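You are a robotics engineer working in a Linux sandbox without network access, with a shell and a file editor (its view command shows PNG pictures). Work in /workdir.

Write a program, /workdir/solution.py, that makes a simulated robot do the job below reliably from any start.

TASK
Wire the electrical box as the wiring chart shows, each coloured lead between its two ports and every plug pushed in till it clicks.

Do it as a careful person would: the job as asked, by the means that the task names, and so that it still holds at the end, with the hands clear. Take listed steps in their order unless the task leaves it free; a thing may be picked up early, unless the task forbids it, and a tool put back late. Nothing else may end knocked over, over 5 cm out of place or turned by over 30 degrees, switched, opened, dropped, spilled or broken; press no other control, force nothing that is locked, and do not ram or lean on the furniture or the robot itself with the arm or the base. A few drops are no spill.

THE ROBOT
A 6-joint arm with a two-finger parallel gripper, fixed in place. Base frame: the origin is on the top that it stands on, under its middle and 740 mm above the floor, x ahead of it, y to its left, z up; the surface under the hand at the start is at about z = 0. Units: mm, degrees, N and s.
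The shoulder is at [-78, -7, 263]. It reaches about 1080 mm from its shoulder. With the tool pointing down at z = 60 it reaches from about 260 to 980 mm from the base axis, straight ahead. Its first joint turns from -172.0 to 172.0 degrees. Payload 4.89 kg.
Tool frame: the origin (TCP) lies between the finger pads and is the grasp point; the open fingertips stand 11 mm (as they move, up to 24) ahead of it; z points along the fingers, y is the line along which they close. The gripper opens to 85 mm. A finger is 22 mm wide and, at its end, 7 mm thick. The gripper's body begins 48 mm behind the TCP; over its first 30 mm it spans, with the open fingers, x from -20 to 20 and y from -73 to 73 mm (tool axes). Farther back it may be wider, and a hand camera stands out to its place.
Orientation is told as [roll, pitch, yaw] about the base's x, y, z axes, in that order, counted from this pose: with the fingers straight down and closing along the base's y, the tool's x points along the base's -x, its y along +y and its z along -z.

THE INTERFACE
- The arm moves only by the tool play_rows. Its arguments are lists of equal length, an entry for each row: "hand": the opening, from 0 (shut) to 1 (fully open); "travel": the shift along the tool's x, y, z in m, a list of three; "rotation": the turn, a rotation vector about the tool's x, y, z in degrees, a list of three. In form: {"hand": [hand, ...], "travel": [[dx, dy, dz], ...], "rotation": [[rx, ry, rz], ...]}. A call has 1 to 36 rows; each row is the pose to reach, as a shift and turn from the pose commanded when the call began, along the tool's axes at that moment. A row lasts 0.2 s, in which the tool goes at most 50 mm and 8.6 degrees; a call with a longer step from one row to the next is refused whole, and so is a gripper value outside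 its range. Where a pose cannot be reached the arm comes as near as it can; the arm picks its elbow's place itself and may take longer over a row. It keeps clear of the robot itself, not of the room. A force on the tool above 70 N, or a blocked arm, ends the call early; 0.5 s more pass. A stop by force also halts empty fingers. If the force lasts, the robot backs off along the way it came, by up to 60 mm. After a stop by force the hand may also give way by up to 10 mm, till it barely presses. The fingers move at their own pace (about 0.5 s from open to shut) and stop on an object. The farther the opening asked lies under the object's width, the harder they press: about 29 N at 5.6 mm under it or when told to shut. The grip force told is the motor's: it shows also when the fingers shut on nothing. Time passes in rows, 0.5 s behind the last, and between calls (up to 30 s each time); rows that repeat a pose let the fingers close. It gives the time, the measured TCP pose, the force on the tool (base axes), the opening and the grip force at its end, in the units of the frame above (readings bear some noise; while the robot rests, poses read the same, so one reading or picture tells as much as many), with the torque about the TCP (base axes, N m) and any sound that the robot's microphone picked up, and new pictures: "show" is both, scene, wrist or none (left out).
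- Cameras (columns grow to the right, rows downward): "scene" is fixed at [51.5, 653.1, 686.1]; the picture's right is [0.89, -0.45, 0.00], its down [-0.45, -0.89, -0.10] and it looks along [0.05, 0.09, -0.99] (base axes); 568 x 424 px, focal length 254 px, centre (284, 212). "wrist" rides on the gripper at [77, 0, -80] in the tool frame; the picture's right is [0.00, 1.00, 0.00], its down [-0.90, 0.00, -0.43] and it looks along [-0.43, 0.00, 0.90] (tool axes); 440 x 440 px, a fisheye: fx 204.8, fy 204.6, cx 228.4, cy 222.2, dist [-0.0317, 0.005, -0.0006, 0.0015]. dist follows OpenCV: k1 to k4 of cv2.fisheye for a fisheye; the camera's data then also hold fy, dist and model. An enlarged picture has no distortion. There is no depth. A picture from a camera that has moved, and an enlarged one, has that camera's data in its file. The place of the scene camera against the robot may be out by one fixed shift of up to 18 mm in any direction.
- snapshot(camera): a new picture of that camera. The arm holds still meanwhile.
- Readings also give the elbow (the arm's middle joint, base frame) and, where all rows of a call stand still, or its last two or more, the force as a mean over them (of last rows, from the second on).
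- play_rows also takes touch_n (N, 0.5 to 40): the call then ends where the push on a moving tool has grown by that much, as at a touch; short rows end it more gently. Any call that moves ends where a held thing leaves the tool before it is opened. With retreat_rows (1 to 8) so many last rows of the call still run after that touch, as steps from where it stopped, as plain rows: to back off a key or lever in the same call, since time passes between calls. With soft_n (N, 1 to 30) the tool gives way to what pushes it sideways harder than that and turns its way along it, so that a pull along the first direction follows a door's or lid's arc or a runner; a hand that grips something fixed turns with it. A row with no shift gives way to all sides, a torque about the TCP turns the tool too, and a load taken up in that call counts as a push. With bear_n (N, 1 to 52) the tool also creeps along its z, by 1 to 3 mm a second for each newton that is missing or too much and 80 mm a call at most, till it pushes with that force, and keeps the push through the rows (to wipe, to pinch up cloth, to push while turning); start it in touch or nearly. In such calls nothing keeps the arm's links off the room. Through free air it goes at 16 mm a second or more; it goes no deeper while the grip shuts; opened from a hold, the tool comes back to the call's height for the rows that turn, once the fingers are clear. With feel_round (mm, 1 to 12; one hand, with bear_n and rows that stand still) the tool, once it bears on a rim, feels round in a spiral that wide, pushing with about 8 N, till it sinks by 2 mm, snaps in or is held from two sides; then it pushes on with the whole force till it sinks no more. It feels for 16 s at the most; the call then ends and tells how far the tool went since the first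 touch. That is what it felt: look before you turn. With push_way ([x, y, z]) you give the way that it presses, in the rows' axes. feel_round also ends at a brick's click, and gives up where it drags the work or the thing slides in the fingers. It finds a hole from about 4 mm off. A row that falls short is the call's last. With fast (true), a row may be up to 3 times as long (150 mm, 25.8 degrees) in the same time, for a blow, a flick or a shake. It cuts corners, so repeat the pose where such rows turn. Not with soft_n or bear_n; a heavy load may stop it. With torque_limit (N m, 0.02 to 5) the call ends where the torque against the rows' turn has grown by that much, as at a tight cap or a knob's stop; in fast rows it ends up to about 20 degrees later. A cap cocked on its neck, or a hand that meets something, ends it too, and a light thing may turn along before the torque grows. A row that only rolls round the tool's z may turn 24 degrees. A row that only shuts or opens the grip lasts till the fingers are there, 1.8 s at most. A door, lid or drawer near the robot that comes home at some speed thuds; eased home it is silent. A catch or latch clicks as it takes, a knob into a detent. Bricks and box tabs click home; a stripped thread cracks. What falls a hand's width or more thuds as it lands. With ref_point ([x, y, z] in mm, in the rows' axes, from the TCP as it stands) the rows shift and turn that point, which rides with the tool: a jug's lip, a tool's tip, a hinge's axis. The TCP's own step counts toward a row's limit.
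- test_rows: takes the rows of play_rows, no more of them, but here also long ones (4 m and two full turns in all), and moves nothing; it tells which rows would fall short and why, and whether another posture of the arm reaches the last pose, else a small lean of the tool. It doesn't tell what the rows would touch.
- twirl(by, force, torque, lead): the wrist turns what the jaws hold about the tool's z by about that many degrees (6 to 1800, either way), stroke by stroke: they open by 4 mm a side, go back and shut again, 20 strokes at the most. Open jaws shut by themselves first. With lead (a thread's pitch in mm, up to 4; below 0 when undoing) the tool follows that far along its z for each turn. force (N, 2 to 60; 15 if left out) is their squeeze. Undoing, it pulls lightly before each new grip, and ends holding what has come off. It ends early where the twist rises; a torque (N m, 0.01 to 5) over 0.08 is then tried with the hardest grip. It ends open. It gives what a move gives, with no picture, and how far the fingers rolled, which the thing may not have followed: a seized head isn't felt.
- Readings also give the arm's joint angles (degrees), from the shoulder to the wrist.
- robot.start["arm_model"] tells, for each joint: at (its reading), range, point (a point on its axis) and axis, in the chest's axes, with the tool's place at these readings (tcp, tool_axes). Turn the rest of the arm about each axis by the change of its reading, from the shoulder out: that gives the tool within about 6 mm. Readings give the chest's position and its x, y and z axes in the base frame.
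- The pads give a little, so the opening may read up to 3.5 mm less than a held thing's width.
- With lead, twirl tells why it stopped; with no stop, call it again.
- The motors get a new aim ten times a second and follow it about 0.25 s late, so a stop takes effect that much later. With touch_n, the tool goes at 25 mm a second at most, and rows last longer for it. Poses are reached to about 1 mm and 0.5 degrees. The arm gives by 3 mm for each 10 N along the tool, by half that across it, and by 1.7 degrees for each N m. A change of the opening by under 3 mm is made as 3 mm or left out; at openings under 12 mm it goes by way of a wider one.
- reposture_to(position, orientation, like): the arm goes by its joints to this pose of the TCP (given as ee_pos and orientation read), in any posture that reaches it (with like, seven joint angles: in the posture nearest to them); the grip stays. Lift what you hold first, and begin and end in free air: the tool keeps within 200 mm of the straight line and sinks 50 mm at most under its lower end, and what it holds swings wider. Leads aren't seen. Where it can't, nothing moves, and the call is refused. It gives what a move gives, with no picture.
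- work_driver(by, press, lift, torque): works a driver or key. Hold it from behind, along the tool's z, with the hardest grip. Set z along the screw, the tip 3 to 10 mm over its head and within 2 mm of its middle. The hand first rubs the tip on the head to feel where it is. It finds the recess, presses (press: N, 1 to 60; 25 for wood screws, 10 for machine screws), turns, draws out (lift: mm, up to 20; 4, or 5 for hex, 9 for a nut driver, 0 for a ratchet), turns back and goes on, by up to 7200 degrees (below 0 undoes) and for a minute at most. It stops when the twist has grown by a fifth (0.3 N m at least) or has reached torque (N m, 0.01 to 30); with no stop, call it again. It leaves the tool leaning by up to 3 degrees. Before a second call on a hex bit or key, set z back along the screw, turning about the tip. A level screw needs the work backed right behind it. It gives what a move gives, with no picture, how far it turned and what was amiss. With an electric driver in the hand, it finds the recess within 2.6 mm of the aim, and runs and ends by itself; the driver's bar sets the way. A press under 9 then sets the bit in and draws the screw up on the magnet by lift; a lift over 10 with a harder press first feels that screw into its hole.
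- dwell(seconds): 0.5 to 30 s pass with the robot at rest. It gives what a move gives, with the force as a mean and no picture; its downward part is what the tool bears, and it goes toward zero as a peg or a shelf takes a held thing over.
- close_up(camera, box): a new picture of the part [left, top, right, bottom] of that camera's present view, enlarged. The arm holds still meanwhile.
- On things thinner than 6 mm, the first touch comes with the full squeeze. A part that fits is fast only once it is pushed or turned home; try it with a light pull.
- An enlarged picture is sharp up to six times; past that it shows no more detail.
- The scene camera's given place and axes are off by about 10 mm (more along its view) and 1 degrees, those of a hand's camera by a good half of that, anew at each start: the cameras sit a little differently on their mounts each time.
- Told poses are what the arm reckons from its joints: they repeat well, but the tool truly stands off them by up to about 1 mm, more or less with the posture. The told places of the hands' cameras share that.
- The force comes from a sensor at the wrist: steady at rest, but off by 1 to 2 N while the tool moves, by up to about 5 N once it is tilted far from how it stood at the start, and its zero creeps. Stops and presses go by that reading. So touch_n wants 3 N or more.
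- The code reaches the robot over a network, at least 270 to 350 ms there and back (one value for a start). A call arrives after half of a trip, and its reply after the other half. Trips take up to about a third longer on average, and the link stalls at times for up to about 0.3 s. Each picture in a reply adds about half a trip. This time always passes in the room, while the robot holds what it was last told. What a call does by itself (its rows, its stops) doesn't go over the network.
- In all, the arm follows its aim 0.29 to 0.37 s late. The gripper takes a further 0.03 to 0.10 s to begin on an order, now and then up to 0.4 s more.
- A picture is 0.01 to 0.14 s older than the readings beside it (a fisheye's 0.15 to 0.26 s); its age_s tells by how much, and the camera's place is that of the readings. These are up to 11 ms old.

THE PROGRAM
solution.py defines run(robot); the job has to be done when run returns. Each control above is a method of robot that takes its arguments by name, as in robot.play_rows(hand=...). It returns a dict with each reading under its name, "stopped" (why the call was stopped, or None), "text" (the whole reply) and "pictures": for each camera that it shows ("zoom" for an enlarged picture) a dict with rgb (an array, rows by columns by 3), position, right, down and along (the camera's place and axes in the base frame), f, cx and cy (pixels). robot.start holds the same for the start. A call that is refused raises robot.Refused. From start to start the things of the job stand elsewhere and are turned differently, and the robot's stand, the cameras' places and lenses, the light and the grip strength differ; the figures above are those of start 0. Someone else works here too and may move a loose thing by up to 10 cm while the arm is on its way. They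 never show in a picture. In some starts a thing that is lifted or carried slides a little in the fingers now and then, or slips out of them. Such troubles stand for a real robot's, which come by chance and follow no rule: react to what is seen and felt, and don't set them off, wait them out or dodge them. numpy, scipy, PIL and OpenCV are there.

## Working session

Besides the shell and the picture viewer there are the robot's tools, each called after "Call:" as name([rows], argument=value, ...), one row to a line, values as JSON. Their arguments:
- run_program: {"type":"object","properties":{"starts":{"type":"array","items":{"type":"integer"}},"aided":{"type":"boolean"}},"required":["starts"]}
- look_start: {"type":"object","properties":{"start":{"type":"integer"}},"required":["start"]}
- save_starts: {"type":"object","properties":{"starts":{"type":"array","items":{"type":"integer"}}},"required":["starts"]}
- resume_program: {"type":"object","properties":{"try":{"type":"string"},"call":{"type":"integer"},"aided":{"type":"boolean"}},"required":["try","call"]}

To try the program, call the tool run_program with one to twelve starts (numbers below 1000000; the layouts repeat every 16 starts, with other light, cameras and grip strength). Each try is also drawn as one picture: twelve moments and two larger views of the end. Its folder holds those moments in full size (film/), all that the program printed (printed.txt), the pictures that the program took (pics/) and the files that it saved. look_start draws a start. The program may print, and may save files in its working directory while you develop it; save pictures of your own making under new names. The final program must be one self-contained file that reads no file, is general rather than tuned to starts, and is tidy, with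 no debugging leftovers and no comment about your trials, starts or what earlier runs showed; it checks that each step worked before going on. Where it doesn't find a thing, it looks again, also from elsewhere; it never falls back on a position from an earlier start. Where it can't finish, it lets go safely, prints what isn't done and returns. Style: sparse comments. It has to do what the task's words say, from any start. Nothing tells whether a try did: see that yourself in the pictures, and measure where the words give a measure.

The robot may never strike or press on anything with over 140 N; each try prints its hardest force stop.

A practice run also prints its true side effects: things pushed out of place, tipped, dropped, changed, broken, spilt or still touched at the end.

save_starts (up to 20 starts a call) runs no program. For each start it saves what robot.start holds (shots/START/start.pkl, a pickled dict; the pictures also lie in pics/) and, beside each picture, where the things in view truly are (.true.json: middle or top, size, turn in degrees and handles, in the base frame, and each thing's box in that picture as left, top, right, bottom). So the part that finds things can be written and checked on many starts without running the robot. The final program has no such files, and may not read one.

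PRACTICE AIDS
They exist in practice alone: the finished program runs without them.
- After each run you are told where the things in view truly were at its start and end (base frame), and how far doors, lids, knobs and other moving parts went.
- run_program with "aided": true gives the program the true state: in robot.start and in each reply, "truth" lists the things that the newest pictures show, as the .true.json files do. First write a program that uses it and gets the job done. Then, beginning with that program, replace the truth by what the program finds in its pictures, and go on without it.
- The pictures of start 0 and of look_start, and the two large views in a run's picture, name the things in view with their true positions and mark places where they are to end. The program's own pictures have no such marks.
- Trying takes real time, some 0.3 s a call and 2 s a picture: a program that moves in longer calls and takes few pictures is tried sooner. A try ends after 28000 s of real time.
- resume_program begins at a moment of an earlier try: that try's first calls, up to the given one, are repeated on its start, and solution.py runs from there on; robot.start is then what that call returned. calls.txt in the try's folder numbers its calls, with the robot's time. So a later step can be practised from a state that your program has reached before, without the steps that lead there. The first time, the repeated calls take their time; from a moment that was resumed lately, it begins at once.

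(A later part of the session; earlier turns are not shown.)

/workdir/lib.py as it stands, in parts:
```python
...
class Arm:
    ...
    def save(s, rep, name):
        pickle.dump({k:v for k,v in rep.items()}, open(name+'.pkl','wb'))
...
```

```bash
cd /workdir && for s in 330 333 334; do tail -n 3 runs/068_start$s/calls.txt; done; grep -A7 "PROUD" runs/0[456]*/log.txt | cut -c1-220 | head -120; cat src/y_resume.py; cat src/z_debug.py; ls src
```

```text
827 1337.6 s close_up
828 1338.2 s test_rows
829 1340.6 s play_rows
766 1217.8 s close_up
767 1218.4 s test_rows
768 1220.7 s play_rows
538 893.0 s close_up
539 893.7 s test_rows
540 896.1 s play_rows
runs/049_start141/log.txt:1134s PROUD 11 <orange [-17.3 -186.9 106.0 -6.0 0.00 0.00] 0.46>
runs/049_start141/log.txt-1146s push -15.4 [-6.9 1.40 1.30] 
runs/049_start141/log.txt-1148s press -14.9 [-22.9 1.22 7.9]  [-0.46 1.39 0.48 -1.00 -0.08]
runs/049_start141/log.txt-1149s eased -14.9 [-4.3 1.10 5.8]
runs/049_start141/log.txt-1160s gauge 0:0.7/0.7/0.32 1:0.8/0.0/0.50 2:1.0/-0.2/0.32 3:0.8/-0.4/0.32 4:0.7/-0.4/0.45 5:0.9/1.2/0.34 6:0.6/-0.4/0.48 7:0.6/-0.4/0.45 8:0.7/0.6/0.45 9:1.0/-0.2/0.47 10:0.9/-0.2/0.41 11:0.5/-0
runs/049_start141/log.txt-1166s survey 226
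--
runs/059_start148/log.txt:1316s PROUD 4 <orange [-16.8 -94.8 40.0 -4.7 0.00 0.00] 0.47>
runs/059_start148/log.txt-1324s TROUBLE stopped in row 9: the force on the tool changed by as much as was asked; the commanded pose now lies on the row's line, as far along as the tool got
runs/059_start148/log.txt-1336s gauge 0:0.5/0.1/0.34 1:0.5/-1.1/0.48 2:0.3/1.0/0.33 3:0.1/-1.1/0.31 4:-0.6/-4.2/0.44 5:-3.1/-9.1/0.29 6:0.4/0.2/0.48 7:0.4/-0.1/0.39 8:0.5/0.7/0.43 9:0.3/-0.1/0.42 10:-0.8/1.5/0.43 11:-0.3
runs/059_start148/log.txt-1339s gauge 0:0.2/-0.6/0.34 1:0.4/-1.2/0.46 2:0.3/1.1/0.27 3:0.3/-0.8/0.45 4:-0.2/-4.1/0.45 5:-4.0/-8.6/0.11 6:0.5/0.6/0.48 7:0.6/-0.0/0.42 8:0.6/-0.1/0.43 9:0.2/-0.4/0.44 10:-0.5/1.8/0.44 11:-0
runs/059_start148/log.txt:1339s PROUD 5 <green [-20.5 -156.9 40.0 -8.6 0.00 0.00] 0.11>
runs/059_start148/log.txt-1352s push -18.3 [-12.7 1.12 2.6] 
runs/059_start148/log.txt-1354s press -18.0 [-24.6 3.2 5.9]  [0.41 0.47 -0.50 -0.90 0.00]
runs/059_start148/log.txt-1355s eased -18.0 [-10.6 2.6 7.0]
runs/059_start148/log.txt-1367s gauge 0:0.5/-0.3/0.33 1:0.5/-0.7/0.47 2:0.2/1.1/0.32 3:0.2/-0.8/0.31 4:-0.5/-3.2/0.45 5:0.5/0.8/0.30 6:0.4/-0.0/0.48 7:0.4/0.2/0.40 8:0.5/0.9/0.43 9:0.5/-0.1/0.42 10:-0.6/3.1/0.43 11:-0.4/
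runs/059_start148/log.txt-1370s gauge 0:0.3/-0.1/0.33 1:0.5/-0.9/0.46 2:0.5/1.4/0.28 3:0.1/-0.2/0.44 4:-0.5/-3.9/0.46 5:-4.1/-9.1/0.09 6:0.6/0.2/0.49 7:0.7/0.0/0.41 8:0.4/0.5/0.43 9:0.2/0.1/0.44 10:-0.7/3.5/0.43 11:-0.2/
runs/059_start148/log.txt:1370s PROUD 4 <orange [-17.0 -95.0 40.0 -3.9 0.00 0.00] 0.46>
runs/059_start148/log.txt-1378s TROUBLE stopped in row 10: the force on the tool changed by as much as was asked; the commanded pose now lies on the row's line, as far along as the tool got
runs/059_start148/log.txt-1389s gauge 0:0.7/0.4/0.33 1:0.7/-0.8/0.48 2:0.5/0.6/0.31 3:0.5/-0.4/0.32 4:-0.4/-3.8/0.44 5:0.6/0.3/0.31 6:0.6/0.2/0.47 7:0.6/-0.0/0.40 8:0.7/0.4/0.44 9:0.8/-0.1/0.41 10:-1.1/3.1/0.43 11:-0.3/-
runs/059_start148/log.txt-1393s gauge 0:0.2/-0.0/0.33 1:0.4/-0.4/0.46 2:-0.0/0.5/0.28 3:-0.1/-0.7/0.44 4:-0.6/-4.3/0.46 5:-2.0/-12.1/0.07 6:0.3/0.1/0.48 7:0.4/-0.1/0.41 8:0.3/0.3/0.43 9:0.1/-1.0/0.43 10:-1.5/2.8/0.44 11:
runs/059_start148/log.txt:1393s PROUD 10 <white [-18.0 -114.8 106.0 2.8 0.00 0.00] 0.44>
runs/059_start148/log.txt-1404s push -17.7 [-9.1 2.2 3.6] 
runs/059_start148/log.txt-1406s press -16.9 [-23.4 4.0 6.6]  [-0.21 0.18 0.20 -1.30 0.00]
runs/059_start148/log.txt-1408s eased -17.1 [-9.1 2.5 7.1]
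runs/059_start148/log.txt-1419s gauge 0:0.5/-0.5/0.34 1:0.6/-1.3/0.47 2:0.4/0.9/0.32 3:0.2/-0.7/0.31 4:-0.4/-3.5/0.45 5:0.4/0.6/0.31 6:0.5/0.7/0.48 7:0.7/0.2/0.40 8:0.7/0.5/0.44 9:0.6/-0.0/0.42 10:0.3/-1.2/0.42 11:-0.3/-
runs/059_start148/log.txt-1423s gauge 0:0.7/-0.3/0.33 1:0.4/-0.4/0.46 2:0.4/1.1/0.28 3:0.3/-0.6/0.44 4:-0.3/-3.8/0.47 5:-0.7/-0.5/0.08 6:0.9/0.3/0.48 7:0.8/0.1/0.41 8:0.8/0.5/0.43 9:0.5/-0.2/0.43 10:0.1/-0.5/0.43 11:-0.2
runs/059_start148/log.txt:1423s PROUD 11 <orange [-16.7 -189.8 106.0 -2.3 0.00 0.00] 0.43>
runs/059_start148/log.txt-1434s push -16.9 [-7.4 -2.7 1.70] 
runs/059_start148/log.txt-1436s press -16.2 [-22.9 1.69 5.2]  [-0.07 -0.42 -0.24 -1.30 0.08]
runs/059_start148/log.txt-1438s eased -16.2 [-11.4 -0.58 6.5]
runs/059_start148/log.txt-1449s gauge 0:0.8/-0.3/0.34 1:0.7/-1.6/0.47 2:0.6/1.1/0.32 3:0.5/-1.0/0.32 4:-0.3/-3.4/0.44 5:0.6/0.2/0.31 6:0.8/0.2/0.48 7:0.7/-0.1/0.40 8:0.7/0.4/0.44 9:0.7/0.2/0.42 10:0.3/-1.1/0.42 11:0.4/-1
runs/059_start148/log.txt-1455s survey 155
--
runs/061_start178/log.txt:1284s PROUD 0 <yellow [-16.7 158.0 40.0 4.5 0.00 0.00] 0.25>
runs/061_start178/log.txt-1296s push -16.8 [-13.3 0.43 -1.60] 
runs/061_start178/log.txt-1298s press -15.7 [-25.2 0.80 1.97]  [0.48 0.22 0.12 -0.70 -0.13]
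runs/061_start178/log.txt-1299s eased -15.7 [-11.6 4.0 0.80]
runs/061_start178/log.txt-1310s gauge 0:0.7/2.0/0.25 1:0.9/-0.5/0.49 2:0.7/0.1/0.31 3:0.8/-0.1/0.31 4:0.7/-0.0/0.45 5:1.0/-0.5/0.36 6:0.5/0.6/0.46 7:0.4/0.3/0.42 8:0.7/0.7/0.37 9:0.7/-0.6/0.46 10:0.9/-0.4/0.45 11:0.8/-0.
runs/061_start178/log.txt-1316s survey 212
--
runs/062_start189/log.txt:578s PROUD 5 <green [-20.8 -152.8 40.0 -18.5 0.00 0.00] 0.44>
runs/062_start189/log.txt-591s push -19.2 [-0.30 -0.90 -0.50] 
runs/062_start189/log.txt-593s press -15.4 [-19.0 -2.5 5.6]  [2.5 -1.45 -6.6 -1.40 0.00]
runs/062_start189/log.txt-594s eased -15.7 [-4.6 -3.3 4.7]
runs/062_start189/log.txt-606s gauge 0:0.8/0.3/0.45 1:1.1/-0.4/0.46 2:0.7/-0.3/0.40 3:0.8/-0.4/0.46 4:0.6/-0.0/0.45 5:-0.1/-6.4/0.43
runs/062_start189/log.txt-609s gauge 0:0.8/0.4/0.45 1:1.1/-0.7/0.47 2:0.6/-0.5/0.42 3:0.8/-0.4/0.44 4:0.7/-0.2/0.45 5:-0.1/-6.4/0.44
runs/062_start189/log.txt:609s PROUD 5 <green [-16.6 -158.1 40.0 -6.4 0.00 0.00] 0.44>
runs/062_start189/log.txt-621s push -16.2 [-11.0 -0.88 -0.90] 
runs/062_start189/log.txt-623s press -15.8 [-23.4 -2.00 2.9]  [-0.17 0.48 -0.18 -1.30 -0.25]
runs/062_start189/log.txt-624s eased -15.5 [-8.2 -0.48 3.4]
runs/062_start189/log.txt-636s gauge 0:1.1/0.2/0.45 1:1.2/-0.4/0.46 2:1.0/-0.3/0.40 3:1.2/-0.1/0.47 4:1.1/-0.1/0.45 5:1.1/-0.9/0.43
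runs/062_start189/log.txt-640s survey 95 <red [-132.2 285.1 7.0 74.7 0.00 0.00] 0.83> <orange [-185.8 96.5 7.0 99.1 0.00 0.00] 0.99> <yellow [-110.3 284.7 7.0 72.8 0.00 0.00] 0.89> <green [-134.9 147.8 7.0 108.6 0.00 0.0
runs/062_start189/log.txt-640s costs ((red 45.5 4 tug) (orange 41.8 4 ) (yellow 25.5 2 tug) (green 10.2 1 ) (blue 2.2 0 ) (white 12.7 1 ))
runs/062_start189/log.txt-640s next <blue [-227.2 38.0 7.0 121.8 0.00 0.00] 0.91> 7
--
runs/062_start194/log.txt:1304s PROUD 4 <orange [-16.5 -97.4 40.0 3.6 0.00 0.00] 0.47>
runs/062_start194/log.txt-1316s push -16.6 [-8.8 -4.3 -4.2] 
runs/062_start194/log.txt-1318s press -16.5 [-25.1 -5.5 -0.22]  [0.33 -0.54 0.02 -0.90 0.06]
runs/062_start194/log.txt-1320s eased -16.5 [-8.2 -6.0 -2.2]
runs/062_start194/log.txt-1331s gauge 0:0.3/-0.4/0.35 1:0.6/-1.1/0.50 2:0.3/0.6/0.36 3:0.5/-0.1/0.32 4:0.5/-0.0/0.48 5:0.5/1.2/0.35 6:0.5/0.1/0.51 7:0.5/-0.1/0.46 8:0.5/0.6/0.48 9:0.6/-0.6/0.47 10:-1.4/3.9/0.53 11:0.5/-0
runs/062_start194/log.txt-1335s gauge 0:0.4/-0.7/0.37 1:0.7/-0.6/0.50 2:0.5/0.4/0.31 3:1.1/-0.4/0.50 4:0.8/-0.3/0.49 5:0.5/2.1/0.21 6:0.7/0.3/0.50 7:0.7/-0.1/0.46 8:0.7/0.4/0.49 9:0.7/-0.3/0.48 10:-1.4/4.0/0.55 11:0.9/-1
runs/062_start194/log.txt:1335s PROUD 10 <white [-17.9 -115.3 106.0 4.0 0.00 0.00] 0.55>
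runs/062_start194/log.txt-1346s push -15.3 [-7.3 0.71 -4.0] 
runs/062_start194/log.txt-1348s press -15.3 [-24.7 -1.79 2.6]  [-0.11 0.52 0.18 -1.10 -0.08]
runs/062_start194/log.txt-1350s eased -15.1 [-8.3 -1.49 1.30]
runs/062_start194/log.txt-1361s gauge 0:0.6/-0.5/0.35 1:0.7/-0.5/0.50 2:0.6/0.0/0.35 3:0.6/-0.1/0.31 4:0.8/-0.2/0.49 5:1.0/-6.4/0.34 6:0.6/-0.2/0.50 7:0.6/-0.0/0.46 8:0.8/0.7/0.48 9:0.8/-0.2/0.48 10:0.8/-0.1/0.48 11:0.8/
runs/062_start194/log.txt-1367s survey 236
runs/062_start194/log.txt-1367s end None
--
runs/062_start205/log.txt:760s PROUD 5 <green [-18.0 -158.0 40.0 -6.1 0.00 0.00] 0.41>
runs/062_start205/log.txt-771s push -14.4 [-9.9 -2.5 1.90] 
runs/062_start205/log.txt-773s press -12.0 [-20.9 -3.0 6.6]  [-0.19 0.37 0.18 -0.90 -0.25]
runs/062_start205/log.txt-774s eased -12.1 [-4.3 -1.30 5.9]
runs/062_start205/log.txt-785s gauge 0:0.9/0.1/0.45 1:1.2/-0.3/0.45 2:0.7/1.0/0.40 3:0.8/-0.3/0.46 4:0.9/-0.0/0.42 5:0.7/-0.9/0.39
runs/062_start205/log.txt-789s survey 123 <red [-188.8 205.3 7.0 90.9 0.00 0.00] 0.83> <orange [-219.7 94.8 7.0 116.1 0.00 0.00] 0.81> <yellow [-49.8 225.3 7.0 13.7 0.00 0.00] 0.99> <green [-278.3 -41.1 7.0 -146.3 0.00 0
runs/062_start205/log.txt-789s costs ((red 29.4 3 ) (orange 44.7 4 ) (yellow -1.93 0 ) (green 21.1 2 ) (blue 0.08 0 ) (white 15.5 1 tug))
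runs/062_start205/log.txt-789s next <yellow [-49.8 225.3 7.0 13.7 0.00 0.00] 0.99> 8
--
runs/062_start205/log.txt:1233s PROUD 2 <white [-16.8 30.2 40.0 4.9 0.00 0.00] 0.33>
runs/062_start205/log.txt-1246s push -16.6 [-9.7 -4.1 2.4] 
runs/062_start205/log.txt-1248s press -14.8 [-22.5 -4.2 5.8]  [0.21 0.10 0.04 -0.80 -0.25]
runs/062_start205/log.txt-1249s eased -14.8 [-7.4 -2.2 5.9]
runs/062_start205/log.txt-1256s GONE 8 0.03 0.98 210
runs/062_start205/log.txt-1260s survey 212 <yellow [-16.5 74.5 7.0 -49.5 0.00 0.00] 0.72>
runs/062_start205/log.txt-1260s costs ((yellow 5.5 0 tug))
runs/062_start205/log.txt-1268s survey 217 <yellow [-16.9 73.6 7.0 -48.5 0.00 0.00] 0.63>

def resumed(robot, frame, mount):
    class R:
        def __getattr__(self, k): return getattr(robot, k)
    r = R(); r.start = dict(robot.start)
    r.start["pictures"] = robot.snapshot(camera="wrist")["pictures"]
    if "ee_pos" not in r.start: r.start.update({k: v for k, v in robot.dwell(seconds=0.5).items() if k != "pictures"})
    r.start["arm_model"] = {'range': [[-170.0, 170.0], [-95.0, 112.0], [0.0, 0.0], [2.0, 164.0], [-66.0, 273.0], [-170.0, 170.0], [-175.0, 175.0]], 'point': [[60.0, 0.0, 0.0], [-77.8, -6.7, 0.0], [-77.8, -6.7, 0.0], [46.7, 128.8, 404.9], [28.1, 512.8, 328.5], [-98.7, 506.7, 328.5], [-103.6, 606.7, 228.6]], 'axis': [[0.0, 0.0, 1.0], [-0.9988, -0.0485, 0.0], [0.0, 0.0, 0.0], [-0.9988, -0.0485, 0.0], [0.9988, 0.0485, 0.0], [0.0485, -0.9988, -0.001], [0.0001, 0.001, -1.0]], 'tcp': [-103.6, 606.8, 86.6]}
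    r.start["chest position"] = [0.0, 0.0, 263.1]
    arm = Arm(r); arm.frame = Frame(*frame); arm.mount = np.array(mount); arm.solids = list(FURNITURE)
    return arm


import pickle as _pk
_n = [0]
def log(*a, when=True):
    if not when: return
    def f(x):
        if isinstance(x, Plug): return f"<{COLOURS[x.colour]} {f(x.pose)} {x.score:.2f}>"
        if isinstance(x, np.ndarray): return "[" + " ".join(f(v) for v in x.tolist()) + "]"
        if isinstance(x, (list, tuple)): return "(" + " ".join(f(v) for v in x) + ")"
        if isinstance(x, (float, np.floating)): return f"{x:.2f}" if abs(x) < 2 else f"{x:.1f}"
        return str(x)
    with open("log.txt", "a") as o: print(f"{_arm[0].reading['time']:.0f}s" if _arm else "", *[f(x) for x in a], file=o)
_arm = []
_init = Arm.__init__
def _new(self, robot):
    _init(self, robot); _arm.append(self)
Arm.__init__ = _new
_look = Arm.look
def _keep(self, *a, **k):
    v = _look(self, *a, **k); _n[0] += 1
    _pk.dump(dict(picture=v.picture, frame=self.frame.values, mount=self.mount, pose=self.pose, time=self.reading["time"]), open(f"look{_n[0]:03d}.pkl", "wb"))
    v.number = _n[0]
    return v
Arm.look = _keep

_play = Arm._play
def _told(self, rows, **k):
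    s = _play(self, rows, **k)
    if s and "touch_n" not in k: log("STOP", s[:60], rows[-1], self.pose, self.force)
    return s
Arm._play = _told
a_base.py
b_arm.py
c_bench.py
d_plugs.py
e_chart.py
f_table.py
g_job.py
x_cal.py
x_collect.py
x_feel.py
x_force.py
x_hang.py
x_hang2.py
x_lay.py
x_res.py
x_roll.py
x_roll_body.py
x_t.py
x_t2.py
x_under.py
y_resume.py
z_debug.py
```

```bash
cd /workdir && sed -n 416,560p solution.py; cat b_pull.py
```

```text
WORKSHOP = grid([-SPAN * COARSE, -SPAN * COARSE, 0], [COARSE, 0, 0], [0, COARSE, 0], 2 * SPAN + 1, 2 * SPAN + 1)


def ground_layers(picture):
    """A picture laid on the plane of the table: grey mat against white top, and blue wall or warm floor."""
    view = View(picture, Frame())
    rgb, seen = view.sample(WORKSHOP).astype(np.float32) + 4, view.sees(WORKSHOP)
    near = rgb[seen & (np.linalg.norm(WORKSHOP, axis=2) < 1000)]
    if len(near):
        rgb /= np.median(near[near.mean(1) >= np.percentile(near.mean(1), 90)], 0)
    light, cool = rgb.mean(2), np.log(rgb[..., 2] / rgb[..., 0])
    mat = (light > 0.3) & (light < 0.75) & (cool > -0.03) & (cool < 0.35)
    top = (light > 0.78) & (abs(cool) < 0.15)
    return (np.dstack([1.0 * mat - top, cool > 0.6, (cool < -0.1) & (light > 0.3)]) * seen[..., None]).astype(np.float32)


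def mat_frames(pictures):
    """The two bench frames that fit the mat, the likelier first: the wall is behind it, the floor before it."""
    layers = sum(ground_layers(picture) for picture in pictures)
    deep, wide = (2 * int(half / COARSE) + 1 for half in MAT_HALF)
    found = []
    for heading in np.arange(0, 180, 3.0):
        spin = cv2.getRotationMatrix2D((SPAN, SPAN), heading, 1)
        mat, wall, floor = np.moveaxis(cv2.warpAffine(layers, spin, layers.shape[:2]), 2, 0)
        inner, outer = (cv2.boxFilter(mat, -1, (deep + rim, wide + rim), normalize=False, borderType=cv2.BORDER_CONSTANT)
                        for rim in (0, 8))
        score = inner / (deep * wide) - (outer - inner) / (8 * (deep + wide + 8))
        v, u = np.unravel_index(np.argmax(score), score.shape)
        across = WORKSHOP[0, :, 0] - WORKSHOP[0, u, 0]
        rear = 4 * wall * (abs(across) > 510) - floor * (abs(across) > 190)
        facing = np.sum((rear * np.sign(across) * (abs(across) < 800))[max(v - wide // 2, 0):v + wide // 2])
        found.append((score[v, u], turn([heading, 0, 0]) @ WORKSHOP[v, u], heading - 180 * (facing < 0)))
    _, middle, heading = max(found, key=lambda fit: fit[0])
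    return [Frame(*(middle - MAT_MIDDLE * ahead(h)), wrap(h)) for h in (heading, heading + 180)]


def hole_response(view, middle, half_y, half_z, scale):
    """How much each place of the port face around a point looks like a dark hole in a light frame."""
    y, z = np.meshgrid(np.arange(-10 * scale, 10 * scale + 1), np.arange(-8 * scale, 8 * scale + 1))
    hole = np.clip(6.2 * scale - abs(y) + 0.5, 0, 1) * np.clip(4.2 * scale - abs(z) + 0.5, 0, 1)
    pattern = cv2.GaussianBlur((1 - hole).astype(np.float32), (0, 0), 0.4 * scale)
    points = grid(middle + [0, -half_y - 10, -half_z - 8], [0, 1 / scale, 0], [0, 0, 1 / scale],
                  2 * (half_y + 10) * scale + 1, 2 * (half_z + 8) * scale + 1)
    face = view.sample(points, view.rgb.astype(np.float32).mean(2))
    response = cv2.matchTemplate(face, pattern, cv2.TM_CCOEFF_NORMED)
    inner = points[8 * scale:-8 * scale, 10 * scale:-10 * scale]
    return response * view.sees(inner, 6), inner


def first_ports(view):
    """Matches the holes in a wide picture to the pattern of ports: {port: pixel}."""
    response, points = hole_response(view, np.array([0, 0, 70.0]), 330, 110, 2)
    peaks = points[(response > 0.72) & (response == cv2.dilate(response, np.ones((21, 21))))][:80]
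    holes, model = peaks[:, 1] + 1j * peaks[:, 2], PORTS[:, 1] + 1j * PORTS[:, 2]
    best, best_score = {}, 7.0
    for (a, b), (i, j) in itertools.product(itertools.permutations(holes, 2), ((0, 4), (1, 5), (1, 4), (7, 10))):
        scale = (b - a) / (model[j] - model[i])
        if not 0.75 < abs(scale) < 1.3 or abs(np.angle(scale)) > 0.25:
            continue
        gaps = np.abs((a + scale * (model - model[i]))[:, None] - holes)
        score = np.sum(np.clip(1.3 - gaps.min(1) / 8, 0, 1))
        if score > best_score:
            best_score = score
            best = {k: view.project(peaks[gaps[k].argmin()]) for k in range(12) if gaps[k].min() < 8}
    return best


def port_pixels(view, reach):
    """The exact pixel of each port that shows within reach (mm) of where it is expected."""
    found = {}
    for k in np.flatnonzero(view.sees(PORTS, 10)):
        response, points = hole_response(view, PORTS[k], reach, reach, 4)
        v, u = np.unravel_index(np.argmax(response), response.shape)
        if response[v, u] > 0.88 and 0 < v < response.shape[0] - 1 and 0 < u < response.shape[1] - 1:
            fine = [0.5 * (a - c) / (a - 2 * b + c) for a, b, c in (response[v, u - 1:u + 2], response[v - 1:v + 2, u])]
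            found[k] = view.project(points[v, u] + np.array([0, *fine]) / 4)
    return found


def adjust(sightings, frame, mount):
    """The bench frame and the camera's mount that best explain all sightings of the ports."""
    def residuals(values):
        errors = [View(picture, Frame(*values[:4]), values[4:]).project(PORTS[list(found)]) - list(found.values())
                  for picture, found in sightings if found]
        return np.concatenate([np.concatenate(errors).ravel(), values[2:3] / 3, values[4:7] / 30, values[7:] / 2])
    fit = least_squares(residuals, np.concatenate([frame.values, mount]), loss="soft_l1", f_scale=0.5)
    return Frame(*fit.x[:4]), fit.x[4:], float(np.sqrt(np.mean(fit.fun ** 2)))


FURNITURE = (Block((0, -BOX_HALF, 0), (75, BOX_HALF, 168)), Block((75, -230, 0), (150, 230, 120)),
             Block((345, -900, 0), (400, 900, 1000)))
CHART_ROOM = Block((-110, -260, -300), (230, 235, 3), (20, -480, 95, -5, 58, 0))
CALIBRATION_POSES = ((-170, 0, 200, 0, 35, 0), (-110, 90, 140, 0, 45, 0), (-110, 50, 150, -35, 35, 0),
                     (-110, 0, 230, 0, 5, 0), (-110, -60, 150, 35, 35, 0), (-110, -90, 140, 0, 45, 0),
                     (-90, 0, 110, 0, 35, 0), (-130, 60, 120, 180, -55, 0), (-130, -60, 120, 180, -55, 0))


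def find_box(arm):
    """Finds the box from afar, then looks at its ports from several sides to calibrate the camera."""
    pictures = list(arm.robot.start["pictures"].values())
    for aside in (0, 120, -120, 0):
        for frame in mat_frames(pictures):
            arm.frame = frame
            way = [raised(arm.pose, 360), pose_at([-200, aside, 350], 0, 10)]
            if not arm.reaches(way) or arm.follow(way, opening=FULL_OPEN, rest=1):
                continue
            view = arm.look(PORTS, 30)
            sightings = [(view.picture, first_ports(view))]
            if sightings[0][1]:
                arm.frame, arm.mount, _ = adjust(sightings, frame, np.zeros(6))
                arm.solids = [*FURNITURE, CHART_ROOM]
                if calibrate(arm, sightings):
                    return
        arm.follow([raised(arm.pose, 360) + [0, 0, 0, 90, 0, 0]], rest=1)
        pictures = [arm.robot.snapshot(camera=camera)["pictures"][camera] for camera in ("scene", "wrist")]
    raise Trouble("the box was not found")


def calibrate(arm, sightings):
    for pose in np.array(CALIBRATION_POSES, float):
        if not arm.travel(pose, FULL_OPEN, heights=(0, 230)):
            continue
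        facing = pose[1] - pose[0] * math.tan(math.radians(pose[3]))
        view = arm.look(PORTS[np.abs(PORTS[:, 1] - facing) < min(200, 40 + 0.8 * pose[2])], 10)
        sightings.append((view.picture, port_pixels(view, 12)))
        arm.frame, arm.mount, _ = adjust(sightings, arm.frame, arm.mount)
    sightings = [(picture, port_pixels(View(picture, arm.frame, arm.mount), 3)) for picture, _ in sightings]
    if sum(len(found) >= 4 for _, found in sightings) < 4:
        return False
    arm.frame, arm.mount, error = adjust(sightings, arm.frame, arm.mount)
    return error < 0.8


# ---------------------------------------------------------------- seeing plugs

CORNERS = np.array(list(itertools.product((-1, 1), repeat=3)), float)
RING = np.array([[0, math.cos(a), math.sin(a)] for a in np.arange(12) * math.pi / 6])
PARTS = {"body": np.concatenate([CORNERS * (BODY - 1.5 * (1 - np.eye(3)[i])) for i in range(3)]),
         "nose": CORNERS * NOSE + [BODY[0] + NOSE[0], 0, 0],
         "cone": np.concatenate([RING * 3.75 + [-BODY[0], 0, 0], RING * 2.9 + [-BODY[0] - 6.7, 0, 0]])}
GROUND = grid([TABLE_EDGE + 8, -440, 0], [6, 0, 0], [0, 6, 0], 55, 148).reshape(-1, 3)
TABLE_GAIN = 0.38
CELL = 1.5
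HEADINGS = np.arange(-180.0, 180.0, 10.0)


def run(robot):
    job = resumed_job(robot); arm, hand = job.arm, job.hand
    port = 3; plug = Plug(job.seated[port].colour, plug_at(port, -15.6))
    grip = PLUGGING_GRASPS[0].local(plug, True)
    pose = compose(plug.pose, grip)
    assert arm.travel(shifted(pose, -45 * tool_axes(pose)[:, 2]), GRASP_OPENING, then=[pose])
    arm.go([pose], step=5, rest=2); arm.settle(pose)
    arm.grip(0); hand.held, hand.grip = plug, grip
    x0 = hand.plug_pose[0]
    def to(d):
        arm.heard = ""
        arm.follow([shifted(pose, [d, 0, 0])], rest=2)
        return hand.plug_pose[0] - x0, arm.force[0], arm.heard
    for deep in (-3, -5, -7, -10):
        log("cycle", deep)
        for d in np.arange(0, deep - 0.1, -1.0): log("out", d, *to(d))
        for d in np.arange(deep + 1, 7.1, 1.0): log("in", d, *to(d))
        to(3)
    hand.release()
```

```bash
cd /workdir && grep -l "cycle" runs/*/log.txt; grep -h -A200 "cycle" $(grep -l "cycle" runs/*/log.txt | tail -1) | cut -c1-100 | paste - - - | cut -c1-170 | head -50
```

```text
runs/063_start196/log.txt
141s cycle -3	142s out 0.00 -0.00 0.24 	144s out -1.00 -0.06 2.7 
145s out -2.0 -0.10 5.0 	147s out -3.0 -0.13 7.7 	149s in -2.0 -0.20 4.8 
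150s in -1.00 -0.13 2.5 	152s in 0.00 -0.20 -0.52 	154s in 1.00 -0.14 -3.2 
155s in 2.0 -0.14 -3.2 	157s in 3.0 -0.11 -6.2 	158s in 4.0 -0.08 -8.7 
160s in 5.0 -0.01 -11.3 	162s in 6.0 0.02 -14.4 	163s in 7.0 0.02 -17.1 
165s cycle -5	166s out 0.00 0.00 -0.07 	168s out -1.00 -0.06 2.9 
170s out -2.0 -0.03 5.3 	171s out -3.0 -0.12 8.4 	173s out -4.0 -0.62 9.1 
174s out -5.0 -1.09 9.5 	176s in -4.0 -1.12 8.4 	178s in -3.0 -1.16 5.9 
179s in -2.0 -1.13 2.8 	181s in -1.00 -1.16 0.84 	182s in 0.00 -1.13 -2.1 
184s in 1.00 -1.17 -4.6 	186s in 2.0 -1.14 -6.4 	187s in 3.0 -1.18 -7.6 
189s in 4.0 -0.31 -7.9 	190s in 5.0 -0.04 -9.5 	192s in 6.0 0.02 -12.2 
194s in 7.0 0.05 -15.6 	195s cycle -7	197s out 0.00 0.07 0.78 
199s out -1.00 -0.03 3.5 	200s out -2.0 0.00 5.9 	202s out -3.0 -0.13 8.7 
203s out -4.0 -0.49 10.5 	205s out -5.0 -0.89 11.0 	206s out -6.0 -3.1 10.4 
208s out -7.0 -3.5 10.9 	210s in -6.0 -3.6 9.4 	211s in -5.0 -3.6 6.9 
213s in -4.0 -3.6 3.6 	214s in -3.0 -3.7 1.52 	216s in -2.0 -3.6 -1.67 
218s in -1.00 -3.6 -4.2 	219s in 0.00 -3.6 -6.7 	221s in 1.00 -2.3 -8.3 
222s in 2.0 -2.3 -8.3 	224s in 3.0 -0.81 -8.3 	225s in 4.0 0.19 -8.8 
227s in 5.0 0.16 -10.7 	229s in 6.0 0.22 -13.2 	230s in 7.0 0.25 -16.3 
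232s cycle -10	234s out 0.00 0.27 0.15 	235s out -1.00 0.20 2.9 
237s out -2.0 0.10 5.4 	238s out -3.0 0.07 8.3 	240s out -4.0 -0.39 9.9 
242s out -5.0 -0.89 10.5 	243s out -6.0 -2.4 9.7 	245s out -7.0 -3.5 10.1 
246s out -8.0 -8.8 2.5 heard: pop	248s out -9.0 -9.8 0.87 	249s out -10.0 -9.8 0.87 
251s in -9.0 -9.8 0.94 	253s in -8.0 -9.4 -1.24 	254s in -7.0 -8.2 -4.2 
256s in -6.0 -7.6 -4.8 	257s in -5.0 -7.5 -5.5 	259s in -4.0 -6.4 -4.4 
261s in -3.0 -6.1 -6.0 	262s in -2.0 -5.2 -8.6 	264s in -1.00 -5.0 -9.7 
265s in 0.00 -4.6 -12.1 	267s in 1.00 -4.1 -12.9 	269s in 2.0 -3.8 -14.4 
270s in 3.0 -0.01 -8.3 heard: snap	272s in 4.0 0.16 -9.0 	273s in 5.0 0.22 -11.8 
275s in 6.0 0.29 -14.5 	277s in 7.0 0.32 -17.8 	
```

View /tmp/m5.png

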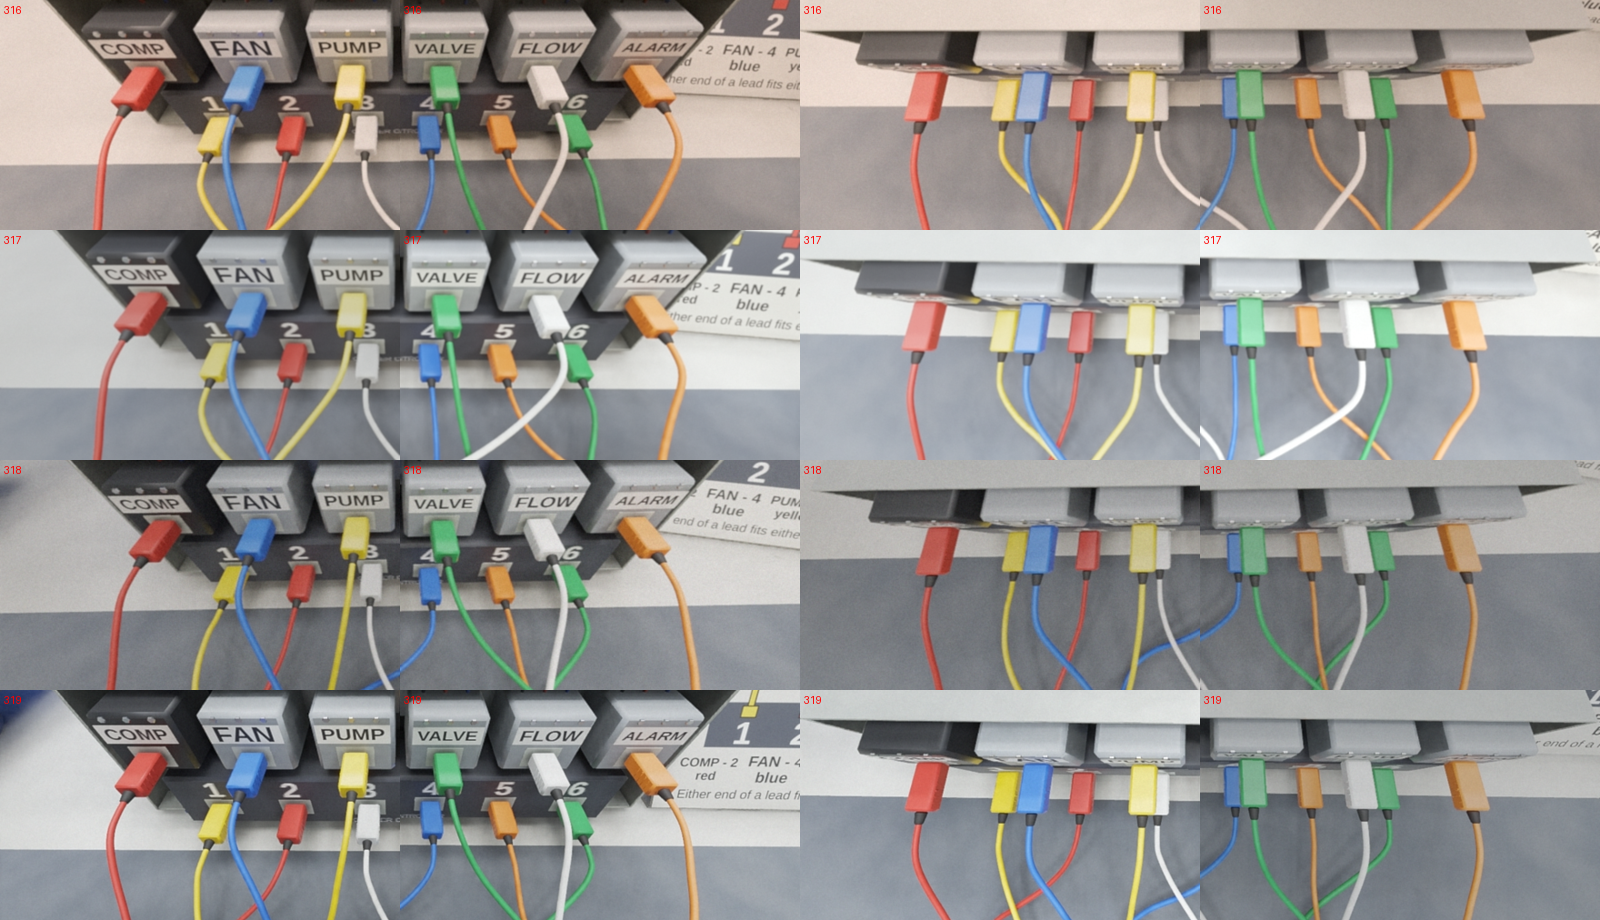

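View /tmp/m6.png

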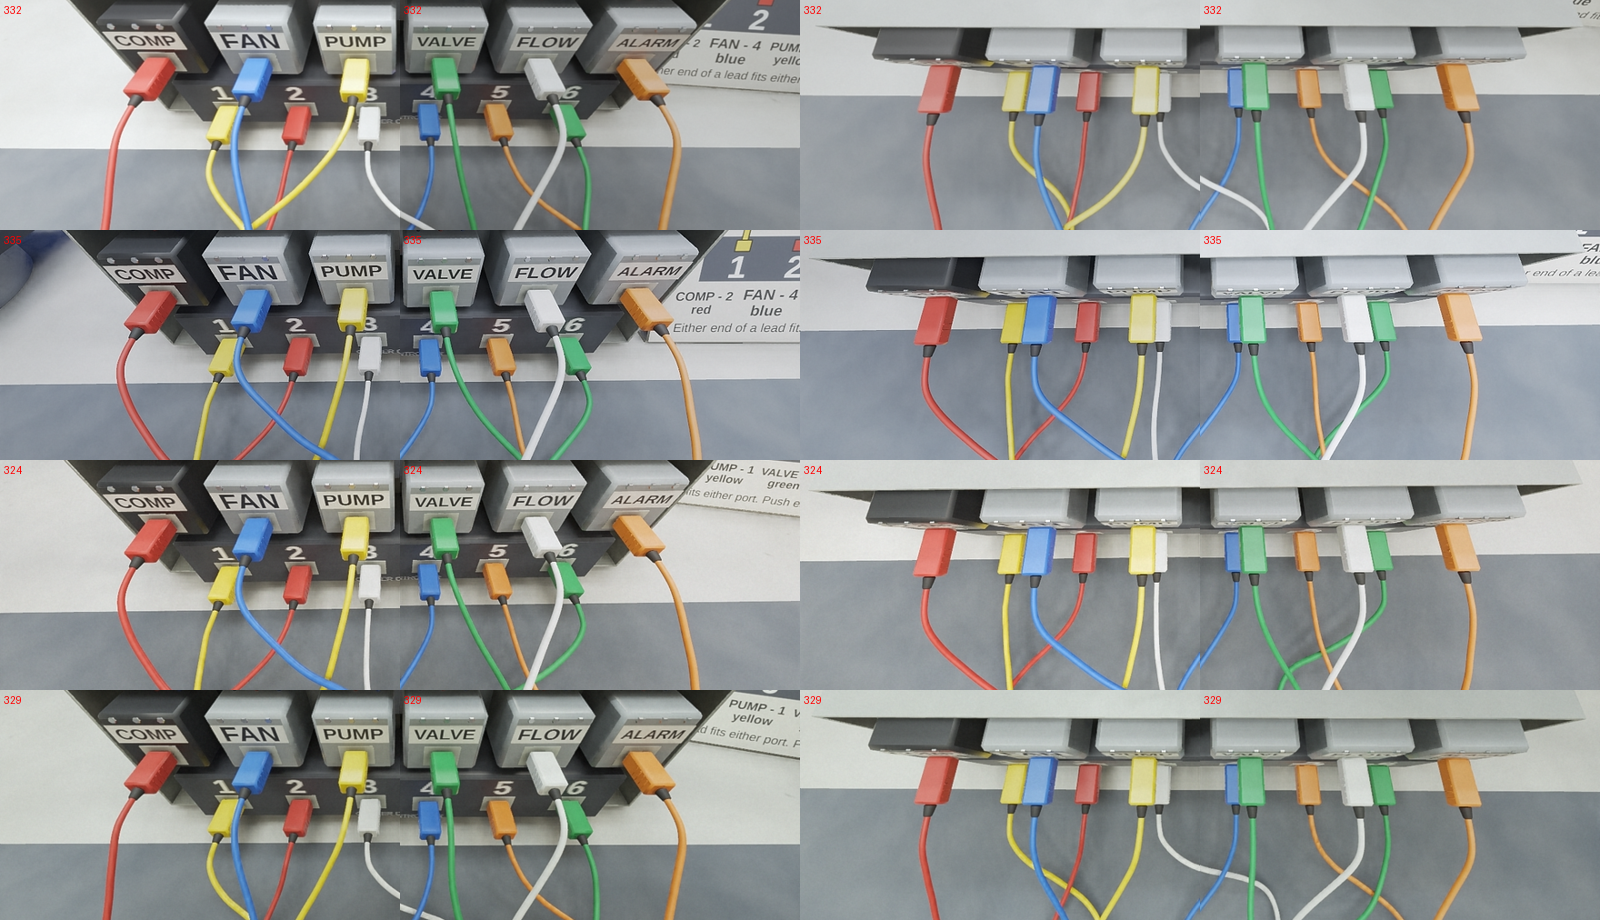

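View /workdir/runs/068_start322/film.png

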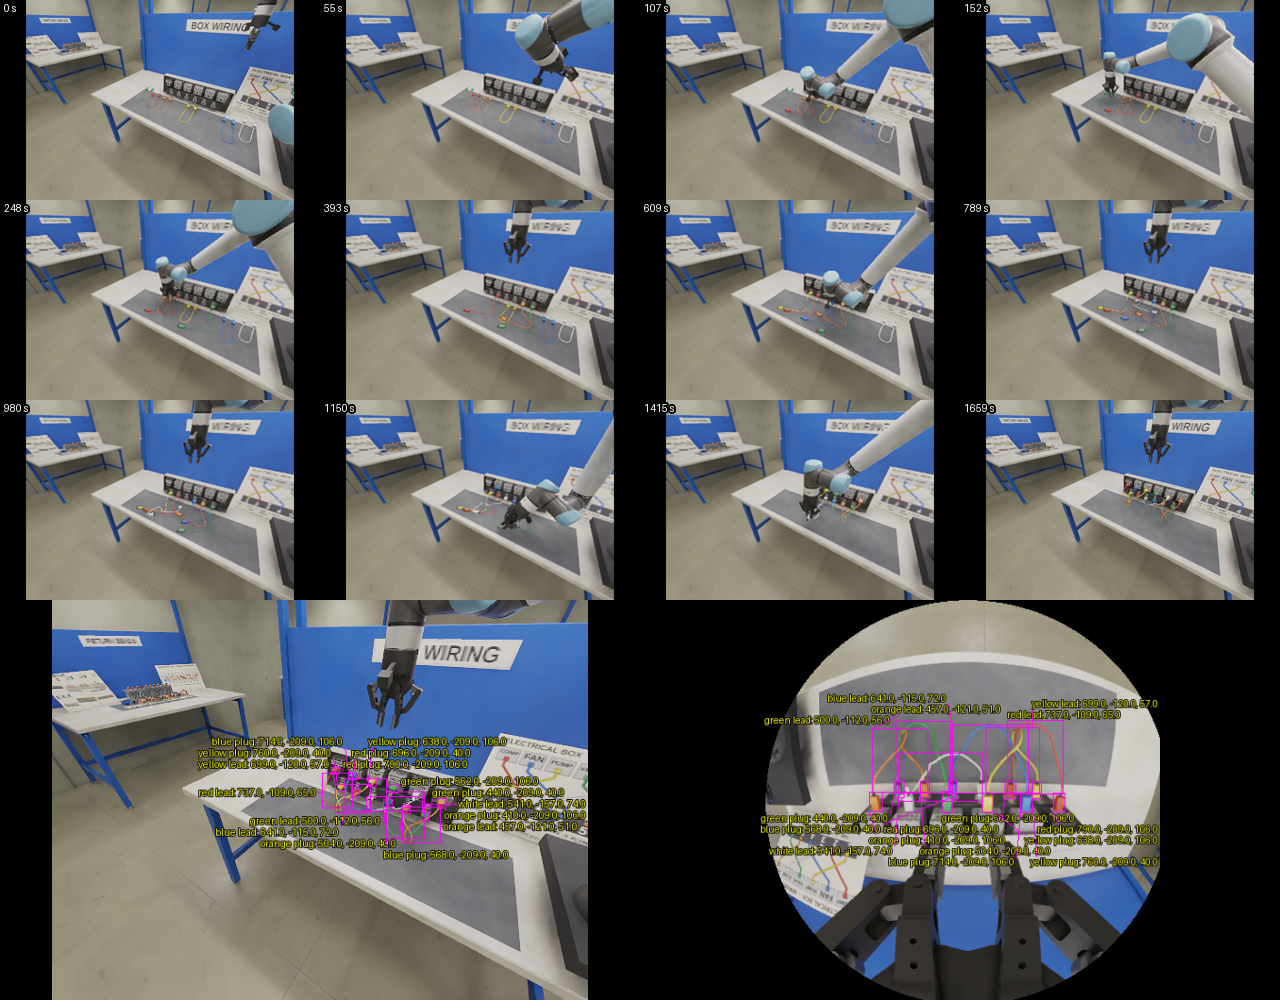

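```bash
cd /workdir && md5sum solution.py runs/067_start304/solution.py runs/068_start330/solution.py && grep -c . runs/06[78]_*/printed.txt && cat runs/06[78]_*/printed.txt | cut -c1-70 | sort | uniq -c | sort -rn && grep -l "slipped" runs/06[78]_*/printed.txt && grep -n "open(\|pickle\|truth\|log(" solution.py
```

```text
0094780b6699d46213db8d45c91ec50f  solution.py
0094780b6699d46213db8d45c91ec50f  runs/067_start304/solution.py
0094780b6699d46213db8d45c91ec50f  runs/068_start330/solution.py
runs/067_start304/printed.txt:1
runs/067_start305/printed.txt:1
runs/067_start306/printed.txt:4
runs/067_start307/printed.txt:1
runs/067_start308/printed.txt:3
runs/067_start309/printed.txt:1
runs/067_start310/printed.txt:1
runs/067_start311/printed.txt:1
runs/067_start312/printed.txt:1
runs/067_start313/printed.txt:1
runs/067_start314/printed.txt:1
runs/067_start315/printed.txt:1
runs/068_start316/printed.txt:1
runs/068_start317/printed.txt:1
runs/068_start318/printed.txt:1
runs/068_start319/printed.txt:7
runs/068_start322/printed.txt:8
runs/068_start324/printed.txt:1
runs/068_start329/printed.txt:3
runs/068_start330/printed.txt:3
runs/068_start332/printed.txt:1
runs/068_start333/printed.txt:4
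runs/068_start334/printed.txt:3
runs/068_start335/printed.txt:1
     24 All six leads are plugged in as the chart shows.
      5 Looking again: there is no way to carry the plug
      4 Looking again: the plug slipped out
      4 Looking again: the plug is not where it was
      4 Looking again: a finger came down on something
      3 Looking again: the plug lies on its side; its partner may do better
      3 Looking again: the fingers did not close on the plug
      2 Looking again: no part of the cord can be taken
      1 Looking again: stopped in row 10: the force on the tool changed by as 
      1 Looking again: no clear grasp reaches the plug
runs/067_start308/printed.txt
runs/068_start322/printed.txt
runs/068_start329/printed.txt
426:    light, cool = rgb.mean(2), np.log(rgb[..., 2] / rgb[..., 0])
567:    r, g, b = np.moveaxis(np.log(rgb + 12.0), -1, 0)
591:        self.light = np.log(rgb.max(2) + 12) + 0.12 * ramp(rgb.min(2), 235, 255)
```

```bash
cd /workdir && python3 - <<'E'
import glob,os
from PIL import Image
f=sorted(glob.glob('runs/068_start322/pics/*_zoom.png'),key=lambda p:int(os.path.basename(p).split('_')[0]))[-4:]
im=Image.new('RGB',(1500,750))
for c,p in enumerate((f[1],f[3])):
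    im.paste(Image.open(p).convert('RGB').rotate(180).crop((0,70,280,350)).resize((750,750),Image.LANCZOS),(750*c,0))
im.save('/tmp/k.png')
E
```

```text
(no output)
```

View /tmp/k.png

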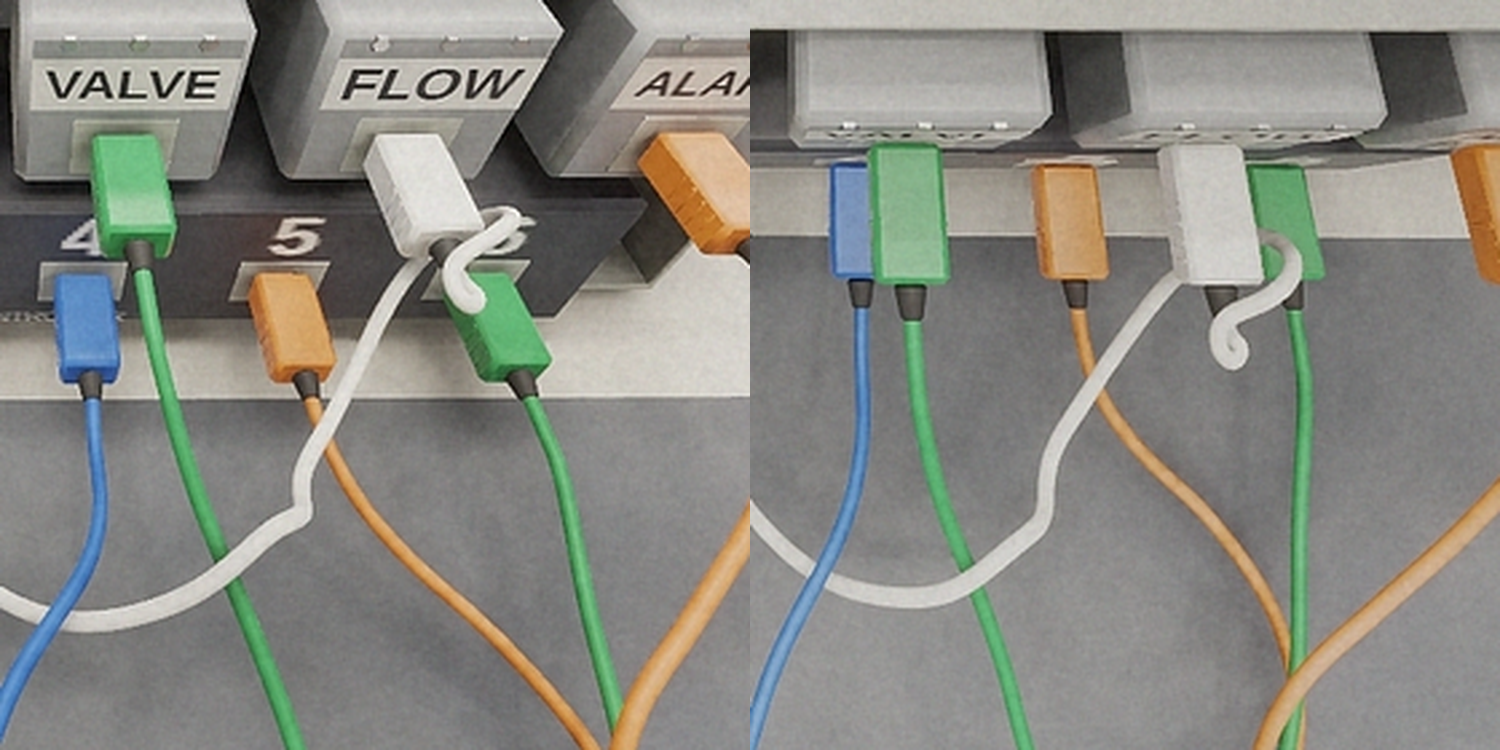

